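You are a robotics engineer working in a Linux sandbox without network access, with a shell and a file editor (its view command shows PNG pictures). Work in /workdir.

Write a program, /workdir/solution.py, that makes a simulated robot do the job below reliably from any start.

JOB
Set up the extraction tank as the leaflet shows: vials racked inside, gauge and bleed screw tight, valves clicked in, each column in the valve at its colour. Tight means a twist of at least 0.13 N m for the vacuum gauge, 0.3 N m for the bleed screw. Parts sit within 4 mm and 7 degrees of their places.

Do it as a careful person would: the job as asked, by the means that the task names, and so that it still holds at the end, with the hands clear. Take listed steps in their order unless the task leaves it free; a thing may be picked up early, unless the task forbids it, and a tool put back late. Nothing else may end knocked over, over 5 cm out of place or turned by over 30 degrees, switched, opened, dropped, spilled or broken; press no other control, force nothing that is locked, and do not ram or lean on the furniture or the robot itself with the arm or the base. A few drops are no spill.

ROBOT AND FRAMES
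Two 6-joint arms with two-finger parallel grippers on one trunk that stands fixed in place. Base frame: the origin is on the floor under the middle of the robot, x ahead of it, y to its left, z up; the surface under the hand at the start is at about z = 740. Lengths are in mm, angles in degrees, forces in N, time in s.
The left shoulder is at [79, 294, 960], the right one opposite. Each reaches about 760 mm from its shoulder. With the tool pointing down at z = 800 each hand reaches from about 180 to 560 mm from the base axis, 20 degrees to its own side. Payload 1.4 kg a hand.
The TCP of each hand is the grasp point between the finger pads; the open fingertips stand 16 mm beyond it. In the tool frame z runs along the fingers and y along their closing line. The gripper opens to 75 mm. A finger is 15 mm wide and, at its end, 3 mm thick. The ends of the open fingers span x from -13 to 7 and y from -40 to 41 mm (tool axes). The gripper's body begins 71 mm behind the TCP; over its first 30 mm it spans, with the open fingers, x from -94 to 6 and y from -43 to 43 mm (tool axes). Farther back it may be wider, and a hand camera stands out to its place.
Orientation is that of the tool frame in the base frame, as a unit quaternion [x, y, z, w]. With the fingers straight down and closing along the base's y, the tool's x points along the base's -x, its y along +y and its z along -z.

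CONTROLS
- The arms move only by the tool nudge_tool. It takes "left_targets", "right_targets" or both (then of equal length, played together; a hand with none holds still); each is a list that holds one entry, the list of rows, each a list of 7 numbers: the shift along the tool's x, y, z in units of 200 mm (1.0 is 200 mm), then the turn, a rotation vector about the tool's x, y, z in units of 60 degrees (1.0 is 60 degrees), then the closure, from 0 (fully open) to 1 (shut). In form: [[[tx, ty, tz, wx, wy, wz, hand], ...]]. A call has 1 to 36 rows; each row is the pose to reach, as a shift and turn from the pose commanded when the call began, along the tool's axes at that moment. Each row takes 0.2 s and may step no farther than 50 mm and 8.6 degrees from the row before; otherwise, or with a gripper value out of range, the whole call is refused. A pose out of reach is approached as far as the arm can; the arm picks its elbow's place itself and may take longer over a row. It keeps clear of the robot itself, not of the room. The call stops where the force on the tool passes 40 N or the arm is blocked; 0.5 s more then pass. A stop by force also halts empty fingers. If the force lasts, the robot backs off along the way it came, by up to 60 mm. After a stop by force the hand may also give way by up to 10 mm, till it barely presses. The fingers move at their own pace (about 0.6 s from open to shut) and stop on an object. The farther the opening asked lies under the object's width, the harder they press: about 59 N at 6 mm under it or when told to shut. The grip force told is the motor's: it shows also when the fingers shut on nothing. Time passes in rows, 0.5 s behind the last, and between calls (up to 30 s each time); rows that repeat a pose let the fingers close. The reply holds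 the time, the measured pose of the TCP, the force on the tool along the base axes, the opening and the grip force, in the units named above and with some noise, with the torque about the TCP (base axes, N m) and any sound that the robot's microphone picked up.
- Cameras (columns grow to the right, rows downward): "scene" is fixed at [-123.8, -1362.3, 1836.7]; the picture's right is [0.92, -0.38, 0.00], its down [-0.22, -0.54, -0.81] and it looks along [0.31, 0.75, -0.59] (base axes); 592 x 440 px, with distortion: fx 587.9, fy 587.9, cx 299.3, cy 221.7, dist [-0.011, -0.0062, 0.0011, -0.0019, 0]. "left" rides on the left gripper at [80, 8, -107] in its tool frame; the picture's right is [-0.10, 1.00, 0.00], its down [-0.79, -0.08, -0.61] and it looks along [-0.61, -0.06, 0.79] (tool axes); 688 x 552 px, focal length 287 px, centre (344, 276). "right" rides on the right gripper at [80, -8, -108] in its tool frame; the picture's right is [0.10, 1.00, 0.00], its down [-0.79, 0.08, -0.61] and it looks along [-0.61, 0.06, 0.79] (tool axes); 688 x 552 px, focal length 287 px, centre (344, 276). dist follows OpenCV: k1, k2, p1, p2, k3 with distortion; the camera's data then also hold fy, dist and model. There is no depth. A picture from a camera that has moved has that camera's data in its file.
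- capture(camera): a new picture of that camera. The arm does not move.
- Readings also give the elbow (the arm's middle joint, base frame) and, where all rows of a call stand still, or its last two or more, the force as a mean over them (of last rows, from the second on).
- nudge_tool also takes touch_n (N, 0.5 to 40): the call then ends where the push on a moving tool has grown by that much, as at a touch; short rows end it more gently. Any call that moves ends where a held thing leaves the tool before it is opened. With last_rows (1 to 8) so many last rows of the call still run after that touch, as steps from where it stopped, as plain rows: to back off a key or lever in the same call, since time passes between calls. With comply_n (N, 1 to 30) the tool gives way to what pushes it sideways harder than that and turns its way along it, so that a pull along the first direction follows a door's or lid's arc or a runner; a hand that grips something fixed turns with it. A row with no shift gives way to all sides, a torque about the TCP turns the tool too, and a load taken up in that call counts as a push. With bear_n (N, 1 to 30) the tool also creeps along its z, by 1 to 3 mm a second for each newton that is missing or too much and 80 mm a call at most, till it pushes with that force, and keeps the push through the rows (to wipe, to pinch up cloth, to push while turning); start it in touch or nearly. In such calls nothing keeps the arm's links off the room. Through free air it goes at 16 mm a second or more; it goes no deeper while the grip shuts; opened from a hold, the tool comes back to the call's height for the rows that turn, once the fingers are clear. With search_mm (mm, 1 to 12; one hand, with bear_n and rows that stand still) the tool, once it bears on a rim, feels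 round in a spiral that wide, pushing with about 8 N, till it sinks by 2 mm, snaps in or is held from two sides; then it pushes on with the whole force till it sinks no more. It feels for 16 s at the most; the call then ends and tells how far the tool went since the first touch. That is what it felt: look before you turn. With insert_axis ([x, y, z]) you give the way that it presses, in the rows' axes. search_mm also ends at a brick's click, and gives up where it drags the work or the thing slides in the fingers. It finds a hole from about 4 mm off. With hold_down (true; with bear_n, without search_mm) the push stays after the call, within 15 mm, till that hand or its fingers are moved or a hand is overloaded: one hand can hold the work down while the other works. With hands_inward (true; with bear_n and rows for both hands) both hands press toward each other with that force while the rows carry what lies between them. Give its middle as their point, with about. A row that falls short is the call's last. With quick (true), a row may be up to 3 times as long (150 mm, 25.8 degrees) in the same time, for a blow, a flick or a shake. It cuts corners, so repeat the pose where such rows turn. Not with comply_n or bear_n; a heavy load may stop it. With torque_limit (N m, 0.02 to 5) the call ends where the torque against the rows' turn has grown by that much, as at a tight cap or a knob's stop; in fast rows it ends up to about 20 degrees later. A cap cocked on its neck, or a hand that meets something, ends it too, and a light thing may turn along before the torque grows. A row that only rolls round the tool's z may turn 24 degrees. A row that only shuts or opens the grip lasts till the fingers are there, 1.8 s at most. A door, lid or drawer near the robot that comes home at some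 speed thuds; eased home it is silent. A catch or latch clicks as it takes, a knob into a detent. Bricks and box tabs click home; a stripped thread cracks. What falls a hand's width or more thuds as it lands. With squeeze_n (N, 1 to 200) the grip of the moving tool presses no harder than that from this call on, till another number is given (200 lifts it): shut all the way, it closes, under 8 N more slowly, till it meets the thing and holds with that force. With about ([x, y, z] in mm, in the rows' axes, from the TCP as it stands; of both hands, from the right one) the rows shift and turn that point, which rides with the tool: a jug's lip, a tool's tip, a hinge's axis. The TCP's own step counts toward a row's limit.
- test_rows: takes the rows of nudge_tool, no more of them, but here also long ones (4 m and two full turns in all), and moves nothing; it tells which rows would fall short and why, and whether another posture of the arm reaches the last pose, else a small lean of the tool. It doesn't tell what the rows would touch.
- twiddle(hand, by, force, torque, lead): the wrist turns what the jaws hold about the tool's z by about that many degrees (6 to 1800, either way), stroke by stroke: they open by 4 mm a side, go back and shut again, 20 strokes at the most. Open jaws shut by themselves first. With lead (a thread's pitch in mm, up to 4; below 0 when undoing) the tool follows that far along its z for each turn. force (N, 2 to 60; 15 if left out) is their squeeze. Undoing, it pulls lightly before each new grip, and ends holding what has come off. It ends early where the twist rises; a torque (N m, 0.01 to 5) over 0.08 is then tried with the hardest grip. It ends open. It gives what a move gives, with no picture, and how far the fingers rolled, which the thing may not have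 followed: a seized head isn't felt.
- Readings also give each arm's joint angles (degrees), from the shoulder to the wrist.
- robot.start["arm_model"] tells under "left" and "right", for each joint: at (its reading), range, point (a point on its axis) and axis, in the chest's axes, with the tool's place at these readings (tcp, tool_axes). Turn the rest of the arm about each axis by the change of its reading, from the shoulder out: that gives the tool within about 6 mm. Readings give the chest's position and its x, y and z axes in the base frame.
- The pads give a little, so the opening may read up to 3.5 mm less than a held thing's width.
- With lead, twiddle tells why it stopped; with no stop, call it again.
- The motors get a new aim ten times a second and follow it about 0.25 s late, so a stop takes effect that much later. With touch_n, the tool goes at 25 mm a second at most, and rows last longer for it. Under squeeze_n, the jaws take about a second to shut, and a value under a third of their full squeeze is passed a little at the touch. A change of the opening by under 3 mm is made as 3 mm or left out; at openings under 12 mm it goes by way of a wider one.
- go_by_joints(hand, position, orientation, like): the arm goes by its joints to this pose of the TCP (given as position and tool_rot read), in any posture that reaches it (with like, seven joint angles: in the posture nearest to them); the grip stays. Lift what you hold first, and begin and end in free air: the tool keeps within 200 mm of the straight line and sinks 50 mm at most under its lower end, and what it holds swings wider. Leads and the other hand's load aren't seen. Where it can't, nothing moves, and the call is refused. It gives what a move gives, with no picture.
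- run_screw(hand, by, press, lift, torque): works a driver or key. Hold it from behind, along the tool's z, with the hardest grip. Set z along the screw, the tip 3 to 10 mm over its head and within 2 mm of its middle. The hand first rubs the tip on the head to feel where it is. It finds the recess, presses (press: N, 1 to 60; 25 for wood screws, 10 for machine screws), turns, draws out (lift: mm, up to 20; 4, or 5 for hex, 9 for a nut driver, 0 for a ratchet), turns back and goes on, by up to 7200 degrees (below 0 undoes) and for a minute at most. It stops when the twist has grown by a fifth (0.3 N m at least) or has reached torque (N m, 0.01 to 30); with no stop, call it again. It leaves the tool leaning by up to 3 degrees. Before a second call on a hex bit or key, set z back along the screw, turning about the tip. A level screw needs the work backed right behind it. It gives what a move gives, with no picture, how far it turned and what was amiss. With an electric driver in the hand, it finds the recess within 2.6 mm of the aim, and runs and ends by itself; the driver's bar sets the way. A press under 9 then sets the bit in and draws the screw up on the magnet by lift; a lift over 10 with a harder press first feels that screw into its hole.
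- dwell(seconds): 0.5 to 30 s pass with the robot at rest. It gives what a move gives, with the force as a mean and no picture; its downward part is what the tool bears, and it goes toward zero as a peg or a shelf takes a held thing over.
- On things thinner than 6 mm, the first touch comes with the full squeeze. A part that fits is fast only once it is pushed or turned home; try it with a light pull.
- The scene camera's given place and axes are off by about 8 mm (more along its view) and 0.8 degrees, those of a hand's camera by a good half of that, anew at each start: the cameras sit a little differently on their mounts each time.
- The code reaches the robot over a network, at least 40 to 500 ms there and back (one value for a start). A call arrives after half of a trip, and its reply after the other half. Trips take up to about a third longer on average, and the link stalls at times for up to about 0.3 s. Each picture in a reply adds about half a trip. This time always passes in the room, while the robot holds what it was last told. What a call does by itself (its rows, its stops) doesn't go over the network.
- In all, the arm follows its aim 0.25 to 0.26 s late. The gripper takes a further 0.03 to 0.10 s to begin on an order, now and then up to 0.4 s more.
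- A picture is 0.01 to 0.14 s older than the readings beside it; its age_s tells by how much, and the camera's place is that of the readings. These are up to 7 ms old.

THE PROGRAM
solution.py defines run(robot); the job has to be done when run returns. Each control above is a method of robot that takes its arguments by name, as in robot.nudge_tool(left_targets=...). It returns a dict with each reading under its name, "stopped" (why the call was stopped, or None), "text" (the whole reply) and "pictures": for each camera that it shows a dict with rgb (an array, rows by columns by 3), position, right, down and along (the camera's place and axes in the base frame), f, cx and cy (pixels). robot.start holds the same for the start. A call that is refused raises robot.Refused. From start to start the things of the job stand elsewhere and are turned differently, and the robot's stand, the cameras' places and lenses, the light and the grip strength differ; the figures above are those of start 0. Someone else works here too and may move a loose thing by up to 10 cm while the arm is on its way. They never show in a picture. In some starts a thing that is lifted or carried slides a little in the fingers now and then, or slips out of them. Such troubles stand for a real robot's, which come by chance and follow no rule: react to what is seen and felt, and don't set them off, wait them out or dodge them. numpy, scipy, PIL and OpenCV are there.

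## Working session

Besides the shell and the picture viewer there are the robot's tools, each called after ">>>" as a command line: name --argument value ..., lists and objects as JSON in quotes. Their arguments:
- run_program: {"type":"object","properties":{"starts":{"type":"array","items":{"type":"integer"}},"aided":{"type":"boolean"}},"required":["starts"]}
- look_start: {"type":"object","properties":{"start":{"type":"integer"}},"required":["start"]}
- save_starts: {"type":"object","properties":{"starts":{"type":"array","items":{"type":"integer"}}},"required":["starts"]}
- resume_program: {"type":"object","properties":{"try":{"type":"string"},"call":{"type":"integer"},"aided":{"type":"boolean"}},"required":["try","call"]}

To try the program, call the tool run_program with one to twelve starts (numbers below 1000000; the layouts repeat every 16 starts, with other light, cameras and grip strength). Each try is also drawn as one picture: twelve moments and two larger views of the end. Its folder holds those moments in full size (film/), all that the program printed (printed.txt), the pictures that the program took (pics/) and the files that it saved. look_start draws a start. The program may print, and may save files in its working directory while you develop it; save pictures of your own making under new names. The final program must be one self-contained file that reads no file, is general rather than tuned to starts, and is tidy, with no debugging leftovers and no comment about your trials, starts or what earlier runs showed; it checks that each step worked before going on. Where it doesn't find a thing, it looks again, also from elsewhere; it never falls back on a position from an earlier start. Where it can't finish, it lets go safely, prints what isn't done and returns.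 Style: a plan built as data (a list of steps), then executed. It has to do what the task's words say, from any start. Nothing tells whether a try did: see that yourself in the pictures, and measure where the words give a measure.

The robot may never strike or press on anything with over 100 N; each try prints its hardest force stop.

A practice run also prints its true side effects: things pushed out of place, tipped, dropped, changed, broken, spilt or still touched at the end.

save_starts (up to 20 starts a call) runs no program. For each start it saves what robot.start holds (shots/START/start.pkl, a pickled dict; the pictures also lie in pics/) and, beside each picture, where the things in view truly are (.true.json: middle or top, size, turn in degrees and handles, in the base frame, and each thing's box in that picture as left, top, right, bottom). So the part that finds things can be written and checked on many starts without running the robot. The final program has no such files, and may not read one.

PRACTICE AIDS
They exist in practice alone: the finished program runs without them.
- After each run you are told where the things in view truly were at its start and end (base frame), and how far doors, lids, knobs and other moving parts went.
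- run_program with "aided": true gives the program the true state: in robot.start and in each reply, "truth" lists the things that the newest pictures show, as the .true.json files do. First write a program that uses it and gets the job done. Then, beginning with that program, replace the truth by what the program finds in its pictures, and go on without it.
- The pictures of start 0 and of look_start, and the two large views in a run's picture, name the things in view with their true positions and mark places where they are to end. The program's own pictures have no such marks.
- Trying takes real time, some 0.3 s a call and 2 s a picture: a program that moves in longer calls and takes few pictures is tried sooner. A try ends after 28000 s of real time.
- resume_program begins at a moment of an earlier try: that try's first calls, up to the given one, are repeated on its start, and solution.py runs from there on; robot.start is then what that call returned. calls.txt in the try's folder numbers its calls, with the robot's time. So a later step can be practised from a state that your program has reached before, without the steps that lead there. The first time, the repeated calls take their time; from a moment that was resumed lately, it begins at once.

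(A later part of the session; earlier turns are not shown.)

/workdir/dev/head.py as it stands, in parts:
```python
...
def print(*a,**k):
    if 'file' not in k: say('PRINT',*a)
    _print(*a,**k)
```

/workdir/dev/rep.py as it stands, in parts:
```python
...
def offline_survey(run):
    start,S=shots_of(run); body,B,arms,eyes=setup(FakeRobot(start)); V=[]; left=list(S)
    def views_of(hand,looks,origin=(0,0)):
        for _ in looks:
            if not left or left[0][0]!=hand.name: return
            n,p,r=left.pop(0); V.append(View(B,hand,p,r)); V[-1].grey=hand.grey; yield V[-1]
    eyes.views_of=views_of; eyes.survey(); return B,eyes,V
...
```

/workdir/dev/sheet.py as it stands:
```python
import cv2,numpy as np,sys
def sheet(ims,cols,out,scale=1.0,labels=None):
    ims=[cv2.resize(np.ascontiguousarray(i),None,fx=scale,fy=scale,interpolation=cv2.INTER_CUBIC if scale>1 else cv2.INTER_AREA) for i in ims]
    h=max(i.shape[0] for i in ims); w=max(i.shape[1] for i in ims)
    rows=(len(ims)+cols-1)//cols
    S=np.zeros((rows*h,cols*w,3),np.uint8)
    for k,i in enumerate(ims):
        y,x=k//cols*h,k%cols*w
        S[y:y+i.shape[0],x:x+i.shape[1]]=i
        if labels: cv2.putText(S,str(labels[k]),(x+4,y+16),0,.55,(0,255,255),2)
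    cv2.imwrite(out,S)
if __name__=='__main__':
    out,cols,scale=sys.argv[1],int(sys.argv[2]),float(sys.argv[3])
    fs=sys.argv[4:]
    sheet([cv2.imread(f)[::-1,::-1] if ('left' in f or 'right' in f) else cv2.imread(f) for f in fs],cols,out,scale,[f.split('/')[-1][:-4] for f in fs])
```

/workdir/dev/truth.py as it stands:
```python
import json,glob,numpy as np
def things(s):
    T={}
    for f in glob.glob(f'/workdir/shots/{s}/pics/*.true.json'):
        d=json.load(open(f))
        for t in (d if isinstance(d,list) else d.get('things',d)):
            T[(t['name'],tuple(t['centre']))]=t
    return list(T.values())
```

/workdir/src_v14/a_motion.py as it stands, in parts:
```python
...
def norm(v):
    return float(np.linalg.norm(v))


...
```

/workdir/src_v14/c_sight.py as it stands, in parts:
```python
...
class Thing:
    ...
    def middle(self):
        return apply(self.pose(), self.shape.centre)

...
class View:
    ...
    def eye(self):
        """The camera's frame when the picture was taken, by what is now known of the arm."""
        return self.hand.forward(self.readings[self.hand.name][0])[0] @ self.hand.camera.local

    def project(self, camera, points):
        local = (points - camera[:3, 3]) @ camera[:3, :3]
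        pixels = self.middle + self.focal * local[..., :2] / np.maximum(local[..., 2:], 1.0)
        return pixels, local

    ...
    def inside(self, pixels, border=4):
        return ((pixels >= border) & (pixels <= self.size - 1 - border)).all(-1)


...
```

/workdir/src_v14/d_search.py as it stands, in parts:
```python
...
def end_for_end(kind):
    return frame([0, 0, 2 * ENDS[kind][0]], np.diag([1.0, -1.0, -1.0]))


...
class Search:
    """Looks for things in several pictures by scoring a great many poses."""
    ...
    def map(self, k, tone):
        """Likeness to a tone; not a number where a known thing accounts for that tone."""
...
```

```bash
cd /workdir; cat dev/show.py; cat dev/lib.py; grep -n "def within_reach" -A6 src/*.py
```

```text
"""show.py run call[,call..] [scale] [crop radius] [kind]: pictures of a run with the belief drawn in"""
from rep import *
def picture(run,call,s=1.,r=None,kind=None,wire=True,cache={}):
    if run not in cache: cache[run]=load_calls(run)[1],pickle.load(open(f'runs/{run}/looks.pkl','rb'))
    calls,L=cache[run]; k=max(i for i in range(min(call,len(calls))) if calls[i][0]=='capture'); p=list(full(calls[k][2])['pictures'].values())[0]
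    im=np.ascontiguousarray(cv2.resize(p['rgb'][...,::-1],None,fx=s,fy=s,interpolation=cv2.INTER_CUBIC)); c=np.array([344,276]); at=np.array([344,150])
    for l in [l for l in L if l['call']==k+1]:
        eye=l['eye']; best=1e9
        for kd,T,sh in l['things']:
            P=(apply(T,SHAPES[kd].edges(apply(inverse(T),eye[:3,3]),3 if s<3 else 1.5)[0])-eye[:3,3])@eye[:3,:3]; P=P[P[:,2]>30]
            px=c-.5+p['f']*P[:,:2]/P[:,2:]
            if kd==kind and len(P) and P[:,2].mean()<best: best=P[:,2].mean(); at=px.mean(0)
            for q in px[(np.abs(px-c)<400).all(1)] if wire else (): cv2.circle(im,tuple(np.round(((q+.5)*s-.5)*16).astype(int)),int(7*s**.5),(0,255,0) if sh is None or sh>.55 else (0,0,255),-1,cv2.LINE_AA,4)
    if r: x,y=int(np.clip(at[0],r,688-r)*s),int(np.clip(at[1],r,552-r)*s); r=int(r*s); im=im[y-r:y+r,x-r:x+r]
    im=np.ascontiguousarray(im[::-1,::-1]); cv2.putText(im,'%s %d'%(run[-7:],k+1),(4,14),0,.45,(0,255,255),1); return im
if __name__=='__main__':
    a=sys.argv[1:]; s=float(a[2]) if len(a)>2 else .7; r=int(a[3]) if len(a)>3 else None
    ims=[picture(a[0],int(c.rstrip('n')),s,r,a[4] if len(a)>4 else None,c[-1]!='n') for c in a[1].split(',')]
    sheet(ims,max(1,min(len(ims),1500//ims[0].shape[1])),'v/a.png')
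"""loads src/*.py into one namespace; offline stubs"""
import glob,pickle,sys,types,numpy as np,cv2,os
np.set_printoptions(precision=2,suppress=True,linewidth=190)
sys.path.insert(0,'/workdir/dev')
for _f in sorted(glob.glob('/workdir/src/*.py')): exec(compile(open(_f).read(),_f,'exec'))
from sheet import sheet
class FakeRobot:
    def __init__(s,start): s.start=start
def offline(start):
    body=Body(FakeRobot(start)); return body,Belief(body,start['pictures'])
def draw(view,fits,s=2,gain=150,crop=None):
    im=cv2.resize(np.clip(view.image*gain,0,255).astype(np.uint8)[...,::-1],None,fx=s,fy=s,interpolation=cv2.INTER_CUBIC)
    im=np.ascontiguousarray(im)
    for f in fits:
        if not hasattr(f,'errors'): continue
        px=view.project(np.eye(4),apply(f.relative,f.points))[0]
        for p,e,u in zip(px,f.errors,f.sure):
            c=(0,255,0) if abs(e)<.6 and u>.5 else (0,255,255) if abs(e)<1.2 and u>.5 else (0,0,255)
            cv2.circle(im,tuple(np.round(((p+.5)*s-.5)*16).astype(int)),int(8*s**.5),c,-1,cv2.LINE_AA,4)
    if crop is not None:
        x,y,r=crop; x=int(np.clip(x,r,688-r)); y=int(np.clip(y,r,552-r)); im=im[(y-r)*s:(y+r)*s,(x-r)*s:(x+r)*s]
    return np.ascontiguousarray(im[::-1,::-1])
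KIND={'vacuum tank':'tank','vial rack':'rack','tank lid':'lid','collection vial':'vial','vacuum gauge':'gauge','bleed screw':'screw'}
def true_things(s):
    from truth import things
    out=[]; cols=None
    for t in things(s%16):
        if t['name'] in KIND: out.append((KIND[t['name']],frame([*t['centre'][:2],t['foot_top_z'][0]],spin(t['yaw']))))
    return out
def readings_of(p): return {n:(q-BACKLASH*p['way']*(n==p['hand']),p['opening'] if n==p['hand'] else 75.) for n,q in p['qs'].items()}
def scene_of(B,thing): return [(t.shape,t.pose()) for t in B.known()+list(B.hands.values()) if t is not thing]
src/c_sight.py:338:def within_reach(places):
src/c_sight.py-339-    return (places[:, 0] > 130) & (places[:, 0] < 780) & (np.abs(places[:, 1]) < 720)
src/c_sight.py-340-
src/c_sight.py-341-
src/c_sight.py-342-def cast(scene, eye, rays):
src/c_sight.py-343-    """Distance, colour and place in the scene (a list of shapes with frames) of what each ray hits."""
src/c_sight.py-344-    reach, colour, owner = np.full(len(rays), np.inf), np.ones((len(rays), 3)), np.full(len(rays), -1)
```

```bash
cd /workdir; sed -n 1,505p src/c_sight.py
```

```text
# ---------------------------------------------------------------- what is believed

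class Thing:
    """A part, or a camera: its frame within its parent, which is a hand, another thing or nothing."""

    def __init__(self, kind, slot):
        self.kind, self.slot = kind, slot
        self.name = kind + " column" * (kind in COLOURS)
        self.shape = SHAPES.get(kind)
        self.local, self.parent = None, None
        self.big = self.shape is not None and self.shape.radius > 60
        self.lost = self.shape is not None
        self.misses = 0                           # how many pictures in a row have failed to show it
        self.sunk_to = 0.0                        # the height up to which it is in a holder
        self.failed = []                          # the hands and grips that have not worked on it
        self.goal = None                          # the seat that it is bound for
        self.fast = False                         # whether a catch or a thread holds it there

    def pose(self):
        return self.local if self.parent is None else self.parent.pose() @ self.local

    def middle(self):
        return apply(self.pose(), self.shape.centre)

    def root(self):
        return self if self.parent is None else self.parent.root()

    def twists(self):
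        """How the frame moves (at the base's origin) with each uncertain number."""
        J, R = np.zeros((6, UNKNOWNS)), np.eye(3)
        if self.parent is not None:
            J, R = self.parent.twists(), self.parent.pose()[:3, :3]
        J[:, self.slot] = carried(-self.pose()[:3, 3]) @ np.kron(np.eye(2), R)
        return J

    def correct(self, step):
        self.local = twisted(self.local, step, self.local[:3, 3])


# A place within a host (None: the bench). It is entered from depth mm above; a thing less than slack mm over it is in.
# Its lock is what makes a thing fast there, if anything does: "snap" or "thread".
Seat = namedtuple("Seat", "host frame depth slack lock", defaults=(4.0, None))


def seat_frame(seat):
    return seat.frame if seat.host is None else seat.host.pose() @ seat.frame


def offset_from(thing, seat):
    """How far a thing is beside and above its seat, and by how many degrees it leans.

    A long thing is measured at its worse end, a round one at its foot or where it passes the seat's mouth."""
    T, S = thing.pose(), seat_frame(seat)
    sunk = np.clip(S[2, 3] + seat.depth - T[2, 3], 0, seat.depth)
    points = np.outer([-1, 1], [thing.shape.half[0], 0, 0]) if thing.big else [sunk * UP]
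    errors = apply(T, points) - apply(S, points)
    return np.linalg.norm(errors[:, :2], axis=1).max(), errors[:, 2].max(), np.degrees(np.arccos(np.clip(T[:3, 2] @ S[:3, 2], -1, 1)))


def is_in(thing, seat):
    beside, above, lean = offset_from(thing, seat)
    if seat.host is None:
        return beside < 18 and above < 8 and lean < 30
    return beside < 3.5 + (2 if thing.big else seat.depth / 30) and -5 < above < seat.slack and lean < 12


class Hand:
    """The true tool frame of an arm. Its errors: 6 joint offsets, 6 of play, 2 of sag and 5 of the shoulder's place."""

    def __init__(self, drive, slot):
        self.drive, self.name, self.chain, self.slot = drive, drive.name, drive.chain, slot
        self.side = 1 if self.name == "left" else -1
        self.errors = np.r_[np.zeros(12), SAG, np.zeros(5)]
        self.q, self.opening = drive.q, drive.opening
        self.parent = self.camera = self.held = self.gripped = self.source = self.grey = None
        self.kind, self.lost = "hand", False
        self.cache = (None, None)

    @property
    def shape(self):
        return gripper(round(self.opening), self.side)

    def holds(self):
        return self.held is not None and self.opening > 0.65 * self.gripped

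    def effects(self, q):
        torques = self.chain.weight_torques(q)
        return np.c_[np.eye(6), np.eye(6), torques * [0, 1, 1, 0, 0, 0], torques * [0, 0, 0, 1, 1, 1]]

    def base(self):
        return twisted(np.eye(4), np.r_[self.errors[14:], 0], self.chain.points[0])

    def forward(self, q):
        """The true tool frame and joint axes for a reading."""
        T, points, axes = self.chain.forward(q + self.effects(q) @ self.errors[:14])
        base = self.base()
        return base @ T, apply(base, points), axes @ base[:3, :3].T

    def solve(self, T, exact=True):
        """The reading at which the tool truly has a frame; None if it is out of reach."""
        true = self.chain.solve(inverse(self.base()) @ T)
        if true is None:
            return None
        q = true - self.errors[:6]
        if exact:
            q = true - self.effects(q) @ self.errors[:14]
        return q if self.leeway(q) > 0 else None

    def leeway(self, q):
        """How many degrees the tightest joint has left, as it is read and as it truly stands."""
        offsets = self.errors[:6]
        return np.degrees(min((q + np.minimum(offsets, 0) - self.chain.low - STAY_OFF).min(),
                              (self.chain.high - STAY_OFF * [1, 1, 0, 1, 1, 1] - q - np.maximum(offsets, 0)).min()))

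    def trunk_room(self, q, opening=40):
        """How far the hand keeps from the robot's body, both truly and as the robot reckons."""
        corners = gripper(round(opening), self.side).extremes
        return TRUNK.distance(np.vstack([apply(T, corners) for T in (self.forward(q)[0], self.chain.forward(q)[0])])).min()

    def state(self):
        key = self.q.tobytes() + self.errors.tobytes()
        if key != self.cache[0]:
            self.cache = key, self.forward(self.q)
        return self.cache[1]

    def pose(self):
        return self.state()[0]

    def root(self):
        return self

    def twists(self):
        _, points, axes = self.state()
        J = np.zeros((6, UNKNOWNS))
        J[:, self.slot] = np.c_[np.vstack([np.cross(points, axes).T, axes.T]) @ self.effects(self.q),
                                carried(-points[0])[:, :5]]
        return J

    def correct(self, step):
        self.errors = self.errors + step


ARM_ERRORS = 19
UNKNOWNS = 2 * ARM_ERRORS + 6 * 26
COARSE = 4                                        # pixels to one of a rendering
PLAY = np.radians([0.07, 0.06, 0.08, 0.12, 0.1, 0.1])
STAY_OFF = np.radians([2, 2, 10, 1.5, 20, 1.5])    # from the joints' ends and from singular postures
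SAG = np.radians([0.03, 0.45])                    # per N m, of the big and of the small joints


def carried(offset):
    """Takes a twist to a point that lies at an offset from its own."""
    M = np.eye(6)
    M[:3, 3:] = np.cross(offset, np.eye(3))
    return M


def twisted(T, twist, centre):
    R = turn(twist[3:])
    return frame(centre + twist[:3] + R @ (T[:3, 3] - centre), R @ T[:3, :3])


def spread(mm, degrees):
    """Covariance of a twist from its standard deviations along and about each axis."""
    return np.diag(np.r_[np.broadcast_to(mm, 3), np.radians(np.broadcast_to(degrees, 3))] ** 2)


class Belief:
    """A Kalman filter over the arms' errors, the cameras' mounts and the poses of all parts."""

    def __init__(self, body, pictures):
        self.cov = np.zeros((UNKNOWNS, UNKNOWNS))
        self.hands = {name: Hand(drive, slice(ARM_ERRORS * k, ARM_ERRORS * (k + 1)))
                      for k, (name, drive) in enumerate(body.drives.items())}
        self.things = []
        self.area = None                          # the corners of the part of the bench that the job takes up
        for name, hand in self.hands.items():
            picture = pictures[name]
            axes = Rotation.from_matrix(np.c_[picture["right"], picture["down"], picture["along"]]).as_matrix()
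            hand.camera = self.add("camera")
            hand.camera.local, hand.camera.parent = inverse(hand.drive.told) @ frame(picture["position"], axes), hand
        self.forget_arms()

    def add(self, kind):
        first = 2 * ARM_ERRORS + 6 * len(self.things)
        self.things.append(Thing(kind, slice(first, first + 6)))
        return self.things[-1]

    def known(self):
        return [thing for thing in self.things if thing.shape and not thing.root().lost]

    def lose(self, thing):
        thing.local, thing.parent, thing.lost = thing.pose(), None, True

    def other(self, hand):
        return self.hands["right" if hand.name == "left" else "left"]

    def reset(self, block, cov):
        self.cov[block.slot, :] = self.cov[:, block.slot] = 0
        self.cov[block.slot, block.slot] = cov

    def forget_arms(self):
        for hand in self.hands.values():
            self.reset(hand, np.diag(np.r_[np.radians([0.8, 0.8, 0.8, 2.8, 1.6, 2.2]), PLAY, 0.6 * SAG,
                                           13, 4, 4, np.radians([0.4, 0.8])] ** 2))
            self.reset(hand.camera, spread([6, 5, 7], 0.6))

    def put(self, thing, T, cov, parent=None, pivot=None):
        """Sets a pose anew; cov is about the pivot and along the parent's axes."""
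        thing.local, thing.parent, thing.lost = T if parent is None else inverse(parent.pose()) @ T, parent, False
        thing.misses = 0
        self.reset(thing, 0.0)
        self.loosen(thing, cov, thing.middle() if pivot is None else pivot)

    def loosen(self, thing, cov, pivot):
        R = np.eye(3) if thing.parent is None else thing.parent.pose()[:3, :3]
        M = carried((thing.pose()[:3, 3] - pivot) @ R)
        self.cov[thing.slot, thing.slot] += M @ cov @ M.T

    def advance(self, readings):
        """Takes new joint readings and openings; the play fades with the way gone."""
        for name, (q, opening) in readings.items():
            hand = self.hands[name]
            kept = np.exp(-np.abs(q - hand.q).max() / 0.5)
            play = slice(hand.slot.start + 6, hand.slot.start + 12)
            self.cov[play, :] *= kept
            self.cov[:, play] *= kept
            self.cov[play, play] += np.diag(PLAY ** 2 * (1 - kept ** 2))
            hand.errors = hand.errors * np.r_[np.ones(6), np.full(6, kept), np.ones(7)]
            hand.q, hand.opening = q, opening

    def link(self, thing, seer):
        """How a thing's middle moves against another frame with each uncertain number."""
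        return carried(apply(thing.pose(), thing.shape.centre)) @ (thing.twists() - seer.twists())

    def doubt(self, thing, seer):
        H = self.link(thing, seer)
        return H @ self.cov @ H.T

    def slack(self, hand, point):
        """How unsure it is where a point by the known things lies, as a hand's camera sees it."""
        anchors = [thing.twists() for thing in self.known() if thing.parent is None][:1]
        H = carried(point) @ (hand.camera.twists() - sum(anchors))
        return H @ self.cov @ H.T

    def scene(self, without=None):
        things = self.known() + list(self.hands.values())
        return [(thing.shape, thing.pose()) for thing in things if thing is not without] + [(TRUNK, np.eye(4))]

    def rendering(self, view):
        """Coarse pictures of the depth, the colour and the number of the known things in a view."""
        self.advance(view.readings)
        eye = view.hand.camera.pose()
        grid = np.dstack(np.meshgrid(*(np.arange(0, n, COARSE) + (COARSE - 1) / 2 for n in view.size)))
        rays = view.rays(eye, grid.reshape(-1, 2))
        reach, colour, owner = cast(self.scene(), eye[:3, 3], rays)
        depth = (reach * (rays @ eye[:3, 2])).astype(np.float32).reshape(grid.shape[:2])
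        near = cv2.erode(depth, np.ones((5, 5)))
        return np.where(near < 135, near, depth), colour.reshape(*depth.shape, 3).astype(np.float32), owner.reshape(depth.shape)

    def misfit(self, fit):
        """The twist from where a fit saw its thing to where it is believed to be."""
        now, seen = fit.thing.pose(), fit.camera.pose() @ fit.relative
        centre = fit.thing.shape.centre
        return np.r_[apply(now, centre) - apply(seen, centre), turn_of(now[:3, :3] @ seen[:3, :3].T)]

    def surprise(self, fit):
        """Squared Mahalanobis distance between a fit and the belief."""
        weight, pull = fit.information()
        pull = pull - weight @ self.misfit(fit)
        return float(pull @ np.linalg.pinv(weight + weight @ self.doubt(fit.thing, fit.camera) @ weight, 1e-13) @ pull)

    def update(self, fit):
        total = np.zeros(UNKNOWNS)
        for _ in range(4):
            weight, pull = fit.information()
            H = self.link(fit.thing, fit.camera)
            gain = self.cov @ H.T @ np.linalg.inv(np.eye(6) + weight @ H @ self.cov @ H.T)
            step = gain @ (pull - weight @ (self.misfit(fit) - H @ total)) - total
            total += step
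            for block in [*self.hands.values(), *self.things]:
                if block.parent is not None or block.shape is not None and step[block.slot].any():
                    block.correct(step[block.slot])
            if norm((H @ step) * [1, 1, 1, 200, 200, 200]) < 1:
                break
        self.cov -= gain @ weight @ H @ self.cov
        self.cov = (self.cov + self.cov.T) / 2


# ---------------------------------------------------------------- pictures

class View:
    """One picture of a hand camera, in multiples of the bench's colour."""

    def __init__(self, belief, hand, picture, readings):
        self.hand, self.readings = hand, readings
        self.focal, self.middle = picture["f"], np.array([picture["cx"], picture["cy"]]) - 0.5
        rgb = cv2.GaussianBlur(np.asarray(picture["rgb"], np.float32), (0, 0), 0.7)
        self.size = np.array(rgb.shape[1::-1])
        belief.advance(readings)
        pixels = np.dstack(np.meshgrid(*(np.arange(6, n, 12) for n in self.size))).reshape(-1, 2)
        eye, rays = self.eye()[:3, 3], self.rays(self.eye(), pixels)
        reach = (BENCH - eye[2]) / np.minimum(rays[:, 2], -1e-3)
        bare = (reach < 450) & within_reach(eye + reach[:, None] * rays) & np.isinf(cast(belief.scene(), eye, rays)[0])
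        if bare.sum() > 200 or hand.grey is None:
            hand.grey = commonest(rgb[pixels[bare, 1], pixels[bare, 0]], hand.grey)
        self.image, self.ceiling = rgb / hand.grey.astype(np.float32), 255 / hand.grey

    def eye(self):
        """The camera's frame when the picture was taken, by what is now known of the arm."""
        return self.hand.forward(self.readings[self.hand.name][0])[0] @ self.hand.camera.local

    def project(self, camera, points):
        local = (points - camera[:3, 3]) @ camera[:3, :3]
        pixels = self.middle + self.focal * local[..., :2] / np.maximum(local[..., 2:], 1.0)
        return pixels, local

    def rays(self, camera, pixels):
        return unit(np.c_[(pixels - self.middle) / self.focal, np.ones(len(pixels))]) @ camera[:3, :3].T

    def inside(self, pixels, border=4):
        return ((pixels >= border) & (pixels <= self.size - 1 - border)).all(-1)


def sample(image, pixels):
    return cv2.remap(image, pixels.astype(np.float32), None, cv2.INTER_LINEAR, borderMode=cv2.BORDER_REPLICATE)


def commonest(colours, guess=None):
    grey = np.percentile(colours, 60, axis=0) if guess is None else guess
    for width in (0.35, 0.25, 0.15, 0.1):
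        near = np.abs(colours / grey - 1).max(1) < width
        grey = np.median(colours[near], axis=0) if near.any() else grey
    return grey


def within_reach(places):
    return (places[:, 0] > 130) & (places[:, 0] < 780) & (np.abs(places[:, 1]) < 720)


def cast(scene, eye, rays):
    """Distance, colour and place in the scene (a list of shapes with frames) of what each ray hits."""
    reach, colour, owner = np.full(len(rays), np.inf), np.ones((len(rays), 3)), np.full(len(rays), -1)
    for k, (shape, T) in enumerate(scene):
        to = apply(T, shape.centre) - eye
        near = np.flatnonzero(to @ to - np.maximum(rays @ to, 0) ** 2 < shape.radius ** 2)
        if len(near):
            t, tone, normal = shape.cast(apply(inverse(T), eye), rays[near] @ T[:3, :3])
            first = t < reach[near]
            near = near[first]
            reach[near], owner[near] = t[first], k
            colour[near] = tone[first] * (0.67 + 0.33 * normal[first] @ T[2, :3])[:, None]
    return reach, colour, owner


class Fit:
    """Fits the edges of a thing to a picture, starting from a pose with a given doubt."""

    def __init__(self, view, thing, T, doubt, others):
        self.view, self.thing, self.others = view, thing, others
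        self.camera = view.hand.camera
        self.eye = self.camera.pose()
        self.T, self.moved = T, np.zeros(6)
        self.support = self.amount = 0.0
        self.doubt = doubt + spread(0.3, 0.1)
        if self.outline() and (not self.search() or self.outline()):
            self.refine()
        self.relative = inverse(self.eye) @ self.T

    def outline(self):
        """Chooses the edge points that show, each with the step of colour expected across it."""
        view, shape, eye = self.view, self.thing.shape, self.eye[:3, 3]
        scale = norm(apply(self.T, shape.centre) - eye) / view.focal
        points, directions = shape.edges(apply(inverse(self.T), eye), scale * (5 if self.thing.big else 2.2))
        points, directions = apply(self.T, points), directions @ self.T[:3, :3].T
        pixels, local = view.project(self.eye, points)
        along = view.project(self.eye, points + directions)[0] - pixels
        keep = view.inside(pixels) & (local[:, 2] > 30) & (np.linalg.norm(along, axis=1) * scale > 0.25)
        points, pixels, across = points[keep], pixels[keep], unit(along[keep])[:, ::-1] * [1, -1]
        if len(points) < 8:
            return False
        offsets = np.array([0, -1.4, 1.4])[:, None, None]
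        scene = [(shape, self.T)] + self.others
        reach, colour, owner = (a.reshape(3, len(points), -1) for a in
                                cast(scene, eye, view.rays(self.eye, (pixels + offsets * across).reshape(-1, 2))))
        depth = np.linalg.norm(points - eye, axis=1)
        wide = cast(self.others, eye, view.rays(self.eye, (pixels + 2.5 * offsets[1:] * across).reshape(-1, 2)))[0]
        self.expect(colour[1], colour[2])
        keep = (reach[0, :, 0] > depth - 0.8) & (wide.reshape(2, -1).min(0) > depth - 6) & (self.size > 1.5)
        keep &= (owner[1:, :, 0] == 0).any(0) & ((points[:, 2] > self.thing.sunk_to) | self.thing.big)
        self.points, self.across = apply(inverse(self.T), points[keep]), across[keep]
        self.expect(colour[1, keep], colour[2, keep])
        return keep.sum() >= 8

    def expect(self, before, after):
        """Sets the steps of colour in a measure that makes little of light and shade on either side."""
        before, after = np.minimum(before, self.view.ceiling), np.minimum(after, self.view.ceiling)
        sides = np.stack([before, after], 2)
        self.whiten = np.linalg.inv(np.linalg.cholesky(0.065 ** 2 * np.eye(3) + 0.1 ** 2 * sides @ sides.transpose(0, 2, 1)))
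        step = np.einsum("nij,nj->ni", self.whiten, after - before)
        self.contrast, self.size = unit(step), np.linalg.norm(step, axis=1)
        self.worth, self.brighter = np.minimum(self.size / 4, 1), np.sign((after - before).sum(1))

    def profiles(self, offsets):
        """How sharply the colour steps as expected, at offsets across each edge; and the edges' leverage."""
        points = apply(self.T, self.points)
        pixels, local = self.view.project(self.eye, points)
        lever = np.c_[self.across, -(self.across * local[:, :2]).sum(1) / local[:, 2]] * self.view.focal / local[:, 2:]
        lever = lever @ self.eye[:3, :3].T
        lever = np.c_[lever, np.cross(points - apply(self.T, self.thing.shape.centre), lever)]
        if offsets is None:
            return lever
        places = pixels[:, None] + offsets[:, None] * self.across[:, None]
        half = 0.8 * self.across[:, None]
        steps = (sample(self.view.image, places + half) - sample(self.view.image, places - half)) @ self.whiten.transpose(0, 2, 1)
        along = np.einsum("ntc,nc->nt", steps, self.contrast)
        stray = np.sqrt(np.maximum((steps ** 2).sum(2) - along ** 2, 0))
        return np.maximum(along - 0.4 * stray, 0) * self.view.inside(places, 1), lever

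    def shift(self, twist):
        self.T = twisted(self.T, twist, apply(self.T, self.thing.shape.centre))
        self.moved += twist

    def search(self):
        """Tries many poses within the doubt; says whether the best lies well off the first."""
        root = np.linalg.cholesky(self.doubt + 1e-12 * np.eye(6))
        width = np.percentile(np.linalg.norm(self.profiles(None) @ root, axis=1), 90)
        if width < 0.7:
            return False
        span = min(3 * width + 2, 60)
        step = 0.5 if span < 12 else 1.0
        offsets = np.arange(-span, span, step)
        strength, lever = self.profiles(offsets)
        strength = (strength / (strength + 0.12 * self.size[:, None])).astype(np.float32)
        strength *= self.worth[:, None] * 60 / self.worth.sum()
        some = slice(None, None, len(lever) // 300 + 1)
        strength, lever = strength[some] * some.step, lever[some] @ root
        random = np.random.default_rng(0)
        best, scatter = np.zeros((1, 6)), 1.2
        while True:
            blur = max(0.25 * scatter * width, 0.5)
            smooth = cv2.GaussianBlur(strength, (2 * int(3 * blur / step) + 1, 1), blur / step) * max(1.0, blur / 1.2)
            tries = np.vstack([best, best[random.integers(len(best), size=700)] + scatter * random.normal(size=(700, 6))])
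            at = np.clip((tries @ lever.T + span) / step + 0.5, 0, len(offsets) - 1).astype(int)
            score = smooth[np.arange(len(lever)), at].sum(1) - 0.25 * (tries ** 2).sum(1)
            best = tries[np.argsort(-score)[:12]]
            if scatter * width < 0.8:
                break
            scatter *= 0.6
        self.shift(root @ best[0])
        return np.abs(lever @ best[0]).max() > 2

    def refine(self):
        offsets = np.arange(-3, 3.01, 0.5)
        prior = np.linalg.inv(self.doubt)
        for window in (1.6, 1.2, 1.0, 0.8):
            strength, lever = self.profiles(offsets)
            rows = np.arange(len(strength))
            peak = np.clip((strength * np.exp(-0.5 * (offsets / (1.5 * window)) ** 2)).argmax(1), 2, len(offsets) - 3)
            for _ in range(2):
                peak = np.clip(peak + np.sign(strength[rows, peak + 1] - strength[rows, peak - 1]).astype(int)
                               * (np.maximum(strength[rows, peak + 1], strength[rows, peak - 1]) > strength[rows, peak]),
                               1, len(offsets) - 2)
            before, top, after = (strength[rows, peak + k] for k in (-1, 0, 1))
            error = offsets[peak] + 0.25 * (after - before) / np.maximum(2 * top - before - after, 1e-6)
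            sure = np.clip((top - 0.12) / (0.14 * self.size), 0, 1) * (top >= np.maximum(before, after))
            error = np.clip(error, -3, 3)
            weights = sure * self.worth / (1 + (error / window) ** 2) ** 2 / 0.6 ** 2
            # Blur lets bright parts swell into dark ones; that shared shift is left out of the fit.
            swell = self.brighter * weights / np.sqrt(weights.sum() + 1 / 0.25 ** 2)
            self.weight = lever.T @ (weights[:, None] * lever) - np.outer(swell @ lever, swell @ lever)
            self.pull = lever.T @ (weights * error) - (swell @ lever) * (swell @ error)
            step = np.linalg.solve(self.weight + prior, self.pull - prior @ self.moved)
            self.shift(step)
            self.pull -= self.weight @ step
        self.errors, self.sure = error - lever @ step, sure
        worth = self.worth ** 2
        self.amount = worth.sum()
        self.support = float((worth * sure * (np.abs(self.errors) < 1.2)).sum() / worth.sum())

    def information(self):
        """The fit as a quadratic in the thing's twist, no sharper than the shapes are true."""
        R = np.kron(np.eye(2), self.camera.pose()[:3, :3] @ self.eye[:3, :3].T)
        soften = np.linalg.inv(np.eye(6) + self.weight @ spread(0.2, 10 / self.thing.shape.radius))
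        return R @ soften @ self.weight @ R.T, R @ soften @ self.pull


class FingerFit(Fit):
    """Fits the outline of a hand's own open fingers, which tells how its camera is mounted."""

    def outline(self):
        hand, points, across = self.thing, [], []
        for sign in (-1, 1):
            outer = np.c_[FINGER[:, 1], sign * (hand.opening / 2 + FINGER[:, 3]), FINGER[:, 0]]
            inner = np.c_[FINGER[:, 2], np.full(len(FINGER), sign * hand.opening / 2), FINGER[:, 0]]
            for line, outward in ((outer[1:-1], sign), (inner[1:-2], -sign)):
                for a, b in zip(line, line[1:]):
                    points.append(spaced(a, b, 1.5))
                    ends = self.view.project(self.eye, apply(self.T, [a, b, a + [0, outward, 0]]))[0]
                    normal = unit(ends[1] - ends[0])[::-1] * [1, -1]
                    across.append(np.tile(normal * np.sign(normal @ (ends[2] - ends[0])), (len(points[-1]), 1)))
        self.points, self.across = np.vstack(points), np.vstack(across)
        self.expect(np.full((len(self.points), 3), 0.4), np.ones((len(self.points), 3)))
        return True
```

```bash
cd /workdir; cat > dev/t_valves.py <<'E'
"""t_valves.py run x,y [x,y..]: replays the survey; lists valve candidates; crops of all views round the points -> v/a.png"""
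from rep import *
run=sys.argv[1]; pts=[np.array([*map(float,a.split(',')),747.]) for a in sys.argv[2:]]
_c=Search.candidates; _v=Search.verify
def cand(s,kind,*a):
    r=_c(s,kind,*a)
    if kind=='valve':
        print('-- search, views',len(s.views))
        for sc,T,h in r:
            ends=[T,T@end_for_end(kind)] if abs(T[2,2])<.5 else [T]
            th,su=max((_v(s,kind,e,h) for e in ends),key=lambda p:p[1])
            if su>.35 or sc>.25: print('  ',th.middle().round(0),'up %.1f'%T[2,2],'score %.2f support %.2f'%(sc,su))
    return r
Search.candidates=cand
B,eyes,V=offline_survey(run)
print([t.middle().round(0) for t in eyes.parts['valve'] if not t.lost])
ims=[]
for p in pts:
    row=[]
    for k,v in enumerate(V):
        px,l=v.project(v.eye(),p[None])
        if l[0,2]>30 and v.inside(px,0)[0]:
            im=np.clip(v.image*150,0,255).astype(np.uint8)[...,::-1]; r=45
            im=cv2.copyMakeBorder(im,r,r,r,r,cv2.BORDER_CONSTANT); x,y=px[0].astype(int)
            c=np.ascontiguousarray(cv2.resize(im[y:y+2*r,x:x+2*r],None,fx=2,fy=2,interpolation=cv2.INTER_CUBIC)[::-1,::-1]); cv2.putText(c,'%d d%d'%(k,np.linalg.norm(l[0])),(3,12),0,.4,(0,255,255),1); row.append((np.linalg.norm(l[0]),c))
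    row=[c for _,c in sorted(row,key=lambda a:a[0])[:8]]
    ims+=row+[np.zeros((180,180,3),np.uint8)]*(8-len(row))
sheet(ims,8,'/workdir/v/%s.png'%run[-2:])
E
export OPENBLAS_NUM_THREADS=1; cd dev; (python t_valves.py 014_start34 200,197 590,-182 > /tmp/a1.txt; python t_valves.py 014_start42 306,218 740,583 > /tmp/a3.txt) & python t_valves.py 014_start41 275,165 702,-225 > /tmp/a2.txt; python t_valves.py 014_start47 516,120 367,623 474,419 > /tmp/a4.txt; wait; cat /tmp/a[1-4].txt; cd ..; python -c "
import cv2,numpy as np
cv2.imwrite('v/a.png',np.vstack([cv2.imread('v/%d.png'%s) for s in (34,41,42,47)]))"
```

```text
-- search, views 12
   [375. 135. 748.] up 0.0 score 0.54 support 0.89
   [198. 198. 751.] up -0.2 score 0.45 support 0.42
   [458. 167. 747.] up 0.0 score 0.45 support 0.92
   [198. 198. 751.] up -0.3 score 0.40 support 0.54
   [375. 135. 747.] up 0.1 score 0.38 support 0.88
   [279. 201. 748.] up 0.1 score 0.36 support 0.68
   [425.  26. 756.] up -1.0 score 0.31 support 0.32
   [ 376. -380.  756.] up -1.0 score 0.31 support 0.27
   [430. -94. 756.] up -1.0 score 0.29 support 0.33
   [459. 167. 746.] up -0.1 score 0.29 support 0.91
   [ 140. -120.  749.] up -0.1 score 0.27 support 0.00
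   [253. 172. 762.] up 1.0 score 0.27 support 0.85
   [253. 172. 762.] up 1.0 score 0.09 support 0.85
-- search, views 12
   [193. 202. 750.] up -0.2 score 0.44 support 0.41
   [197. 199. 747.] up -0.2 score 0.39 support 0.53
   [422.  45. 749.] up -0.3 score 0.36 support 0.36
   [179. 185. 748.] up 0.0 score 0.35 support 0.27
   [431.  16. 751.] up -0.3 score 0.35 support 0.29
   [ 442. -103.  749.] up -0.1 score 0.32 support 0.51
   [427.  55. 751.] up -0.3 score 0.31 support 0.38
   [428. -17. 756.] up -1.0 score 0.30 support 0.33
   [433. -86. 750.] up -0.2 score 0.29 support 0.44
   [ 232. -230.  748.] up -0.1 score 0.28 support 0.15
   [ 139. -115.  747.] up 0.1 score 0.27 support 0.03
   [ 429. -118.  756.] up -1.0 score 0.27 support 0.28
   [428. -57. 756.] up -1.0 score 0.27 support 0.33
   [428.  81. 751.] up -0.3 score 0.26 support 0.36
   [439.  -2. 749.] up -0.1 score 0.26 support 0.51
   [429. -40. 756.] up -1.0 score 0.25 support 0.30
   [196. 192. 756.] up 1.0 score 0.25 support 0.23
   [ 136. -207.  748.] up 0.0 score 0.20 support 0.43
   [ 590. -186.  749.] up -0.2 score 0.19 support 0.55
[array([376., 134., 746.]), array([460., 167., 745.]), array([253., 172., 761.]), array([280., 201., 746.]), array([196., 198., 747.])]
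-- search, views 12
   [351. 119. 747.] up -0.1 score 0.54 support 0.92
   [351. 119. 747.] up -0.1 score 0.45 support 0.92
   [470. 194. 747.] up -0.0 score 0.40 support 0.47
   [442. 133. 746.] up 0.0 score 0.37 support 0.87
   [434. 284. 747.] up 0.1 score 0.34 support 0.76
   [ 419. -347.  756.] up -1.0 score 0.31 support 0.28
   [436. 283. 747.] up 0.1 score 0.29 support 0.65
   [262. 168. 749.] up -0.2 score 0.29 support 0.35
   [442. 134. 747.] up -0.2 score 0.28 support 0.87
   [280. 170. 747.] up 0.2 score 0.27 support 0.40
   [465. 191. 756.] up 1.0 score 0.22 support 0.36
-- search, views 12
   [480. 197. 747.] up 0.1 score 0.43 support 0.51
   [468. 203. 747.] up 0.3 score 0.31 support 0.41
   [547.   7. 756.] up -1.0 score 0.31 support 0.35
   [ 460. -164.  749.] up -0.1 score 0.28 support 0.40
   [ 553. -115.  750.] up -0.1 score 0.26 support 0.41
   [262. 166. 748.] up -0.0 score 0.26 support 0.29
   [281. 175. 747.] up 0.2 score 0.26 support 0.33
   [562.  78. 750.] up -0.1 score 0.26 support 0.44
   [549.  48. 756.] up -1.0 score 0.25 support 0.42
   [547.  27. 756.] up -1.0 score 0.23 support 0.35
   [545. -28. 756.] up -1.0 score 0.22 support 0.43
   [544. -59. 756.] up -1.0 score 0.21 support 0.40
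   [ 703. -171.  748.] up -0.1 score 0.20 support 0.41
   [ 706. -278.  753.] up -0.4 score 0.20 support 0.43
   [ 446. -168.  750.] up -0.2 score 0.20 support 0.42
   [ 700. -212.  747.] up -0.1 score 0.19 support 0.59
   [ 699. -161.  748.] up -0.2 score 0.19 support 0.58
   [ 698. -276.  756.] up 1.0 score 0.18 support 0.37
   [432. 281. 756.] up -1.0 score 0.17 support 0.41
   [545. -10. 756.] up -1.0 score 0.17 support 0.35
   [ 701. -260.  747.] up -0.1 score 0.16 support 0.56
[array([351., 118., 746.]), array([442., 133., 746.]), array([435., 284., 746.]), array([484., 199., 746.]), array([ 700., -212.,  747.])]
-- search, views 12
   [383.  21. 746.] up 0.1 score 0.53 support 0.89
   [509. 161. 746.] up -0.0 score 0.52 support 0.89
   [384.  71. 746.] up -0.0 score 0.48 support 0.90
   [630. 144. 747.] up -0.0 score 0.43 support 0.92
   [509. 161. 747.] up 0.1 score 0.43 support 0.87
   [308. 214. 750.] up 0.3 score 0.43 support 0.68
   [ 302. -351.  756.] up -1.0 score 0.38 support 0.42
   [ 304. -328.  756.] up 1.0 score 0.32 support 0.31
   [631. 143. 747.] up -0.0 score 0.30 support 0.82
   [315. 424. 747.] up 0.3 score 0.30 support 0.27
   [314. 209. 756.] up 1.0 score 0.27 support 0.35
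   [383.  71. 746.] up 0.1 score 0.23 support 0.88
-- search, views 12
   [308. 213. 752.] up 0.4 score 0.46 support 0.76
   [308. 216. 747.] up 0.1 score 0.42 support 0.66
   [632. 134. 749.] up 0.2 score 0.37 support 0.67
   [ 640. -330.  756.] up 1.0 score 0.36 support 0.51
   [ 309. -344.  750.] up 0.4 score 0.30 support 0.00
   [317. 413. 754.] up 0.7 score 0.29 support 0.16
   [313. 209. 756.] up 1.0 score 0.29 support 0.33
   [ 446. -365.  756.] up 1.0 score 0.23 support 0.37
   [383.  21. 746.] up 0.1 score 0.21 support 0.87
   [422. 425. 748.] up 0.1 score 0.21 support 0.38
   [332. 426. 748.] up -0.1 score 0.21 support 0.35
   [ 303. -325.  754.] up -0.5 score 0.17 support 0.47
   [ 580. -354.  756.] up 1.0 score 0.17 support 0.37
   [ 568. -119.  750.] up -0.2 score 0.16 support 0.42
-- search, views 26
   [307. 216. 747.] up 0.1 score 0.42 support 0.80
   [739. 520. 756.] up 1.0 score 0.22 support 0.37
   [313. 607. 756.] up -1.0 score 0.21 support 0.36
-- search, views 26
   [307. 216. 747.] up 0.1 score 0.44 support 0.73
   [137. -33. 749.] up -0.4 score 0.29 support 0.13
   [137. -96. 749.] up -0.4 score 0.27 support 0.36
   [626. 132. 748.] up 0.1 score 0.26 support 0.42
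   [ 638. -323.  756.] up 1.0 score 0.24 support 0.37
   [740. 524. 756.] up 1.0 score 0.23 support 0.45
   [432. 604. 748.] up -0.0 score 0.23 support 0.44
   [329. 656. 748.] up -0.2 score 0.23 support 0.57
   [128. 494. 756.] up 1.0 score 0.23 support 0.40
   [322. 606. 756.] up -1.0 score 0.21 support 0.48
   [435. 427. 749.] up 0.0 score 0.20 support 0.38
   [404. 435. 751.] up -0.1 score 0.19 support 0.43
   [339. 596. 756.] up -1.0 score 0.18 support 0.39
[array([383.,  21., 746.]), array([510., 161., 745.]), array([383.,  71., 746.]), array([634., 143., 745.]), array([329., 656., 748.])]
-- search, views 12
   [475.  88. 746.] up 0.0 score 0.48 support 0.84
   [389. 152. 747.] up 0.1 score 0.45 support 0.77
   [389. 152. 747.] up 0.1 score 0.42 support 0.76
   [ 376. -304.  747.] up 0.1 score 0.36 support 0.10
   [529. 175. 747.] up 0.2 score 0.36 support 0.42
   [526. 140. 747.] up 0.1 score 0.34 support 0.22
   [519. 118. 756.] up 1.0 score 0.31 support 0.59
   [634. 103. 747.] up -0.0 score 0.29 support 0.85
   [205. -73. 756.] up -1.0 score 0.27 support 0.19
   [632. 103. 748.] up 0.1 score 0.25 support 0.84
   [468. 119. 761.] up 1.0 score 0.23 support 0.80
   [468. 120. 761.] up 1.0 score 0.16 support 0.79
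-- search, views 12
   [536. 120. 750.] up 0.5 score 0.49 support 0.31
   [521. 145. 747.] up 0.0 score 0.41 support 0.16
   [528. 174. 747.] up 0.1 score 0.39 support 0.33
   [385. 149. 747.] up 0.3 score 0.38 support 0.40
   [ 378. -305.  747.] up 0.0 score 0.37 support 0.12
   [480. 103. 747.] up 0.3 score 0.36 support 0.25
   [389. 150. 749.] up 0.1 score 0.36 support 0.36
   [ 359. -307.  747.] up 0.0 score 0.34 support 0.14
   [518. 118. 756.] up 1.0 score 0.30 support 0.67
   [205. -73. 756.] up -1.0 score 0.27 support 0.18
   [516. 170. 748.] up 0.2 score 0.26 support 0.31
   [ 387. -310.  747.] up 0.0 score 0.26 support 0.10
   [515. 150. 750.] up -0.2 score 0.26 support 0.28
   [470. 432. 747.] up 0.1 score 0.20 support 0.42
-- search, views 26
   [538. 121. 749.] up -0.3 score 0.50 support 0.23
   [ 368. -311.  748.] up 0.1 score 0.39 support 0.13
   [471.  98. 749.] up -0.1 score 0.35 support 0.29
   [517. 117. 756.] up 1.0 score 0.29 support 0.57
-- search, views 26
   [536. 121. 749.] up -0.3 score 0.49 support 0.29
   [387. 152. 749.] up -0.1 score 0.39 support 0.73
   [ 378. -305.  747.] up 0.0 score 0.36 support 0.11
   [ 371. -311.  749.] up 0.2 score 0.33 support 0.10
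   [ 519. -209.  752.] up -0.3 score 0.32 support 0.27
   [472.  97. 748.] up -0.1 score 0.32 support 0.28
   [527. 145. 747.] up 0.1 score 0.30 support 0.16
   [536. 174. 747.] up 0.2 score 0.29 support 0.19
   [524. 126. 756.] up 1.0 score 0.28 support 0.22
   [520. 163. 747.] up 0.0 score 0.28 support 0.22
   [361. 616. 751.] up 0.4 score 0.26 support 0.41
   [ 395. -303.  749.] up -0.1 score 0.25 support 0.09
   [139. -86. 749.] up -0.2 score 0.25 support 0.46
   [471. 595. 748.] up -0.4 score 0.22 support 0.44
   [377. 624. 753.] up -0.4 score 0.20 support 0.52
   [461. 480. 756.] up 1.0 score 0.19 support 0.40
[array([475.,  88., 746.]), array([388., 152., 746.]), array([468., 119., 761.]), array([637., 102., 745.])]
```

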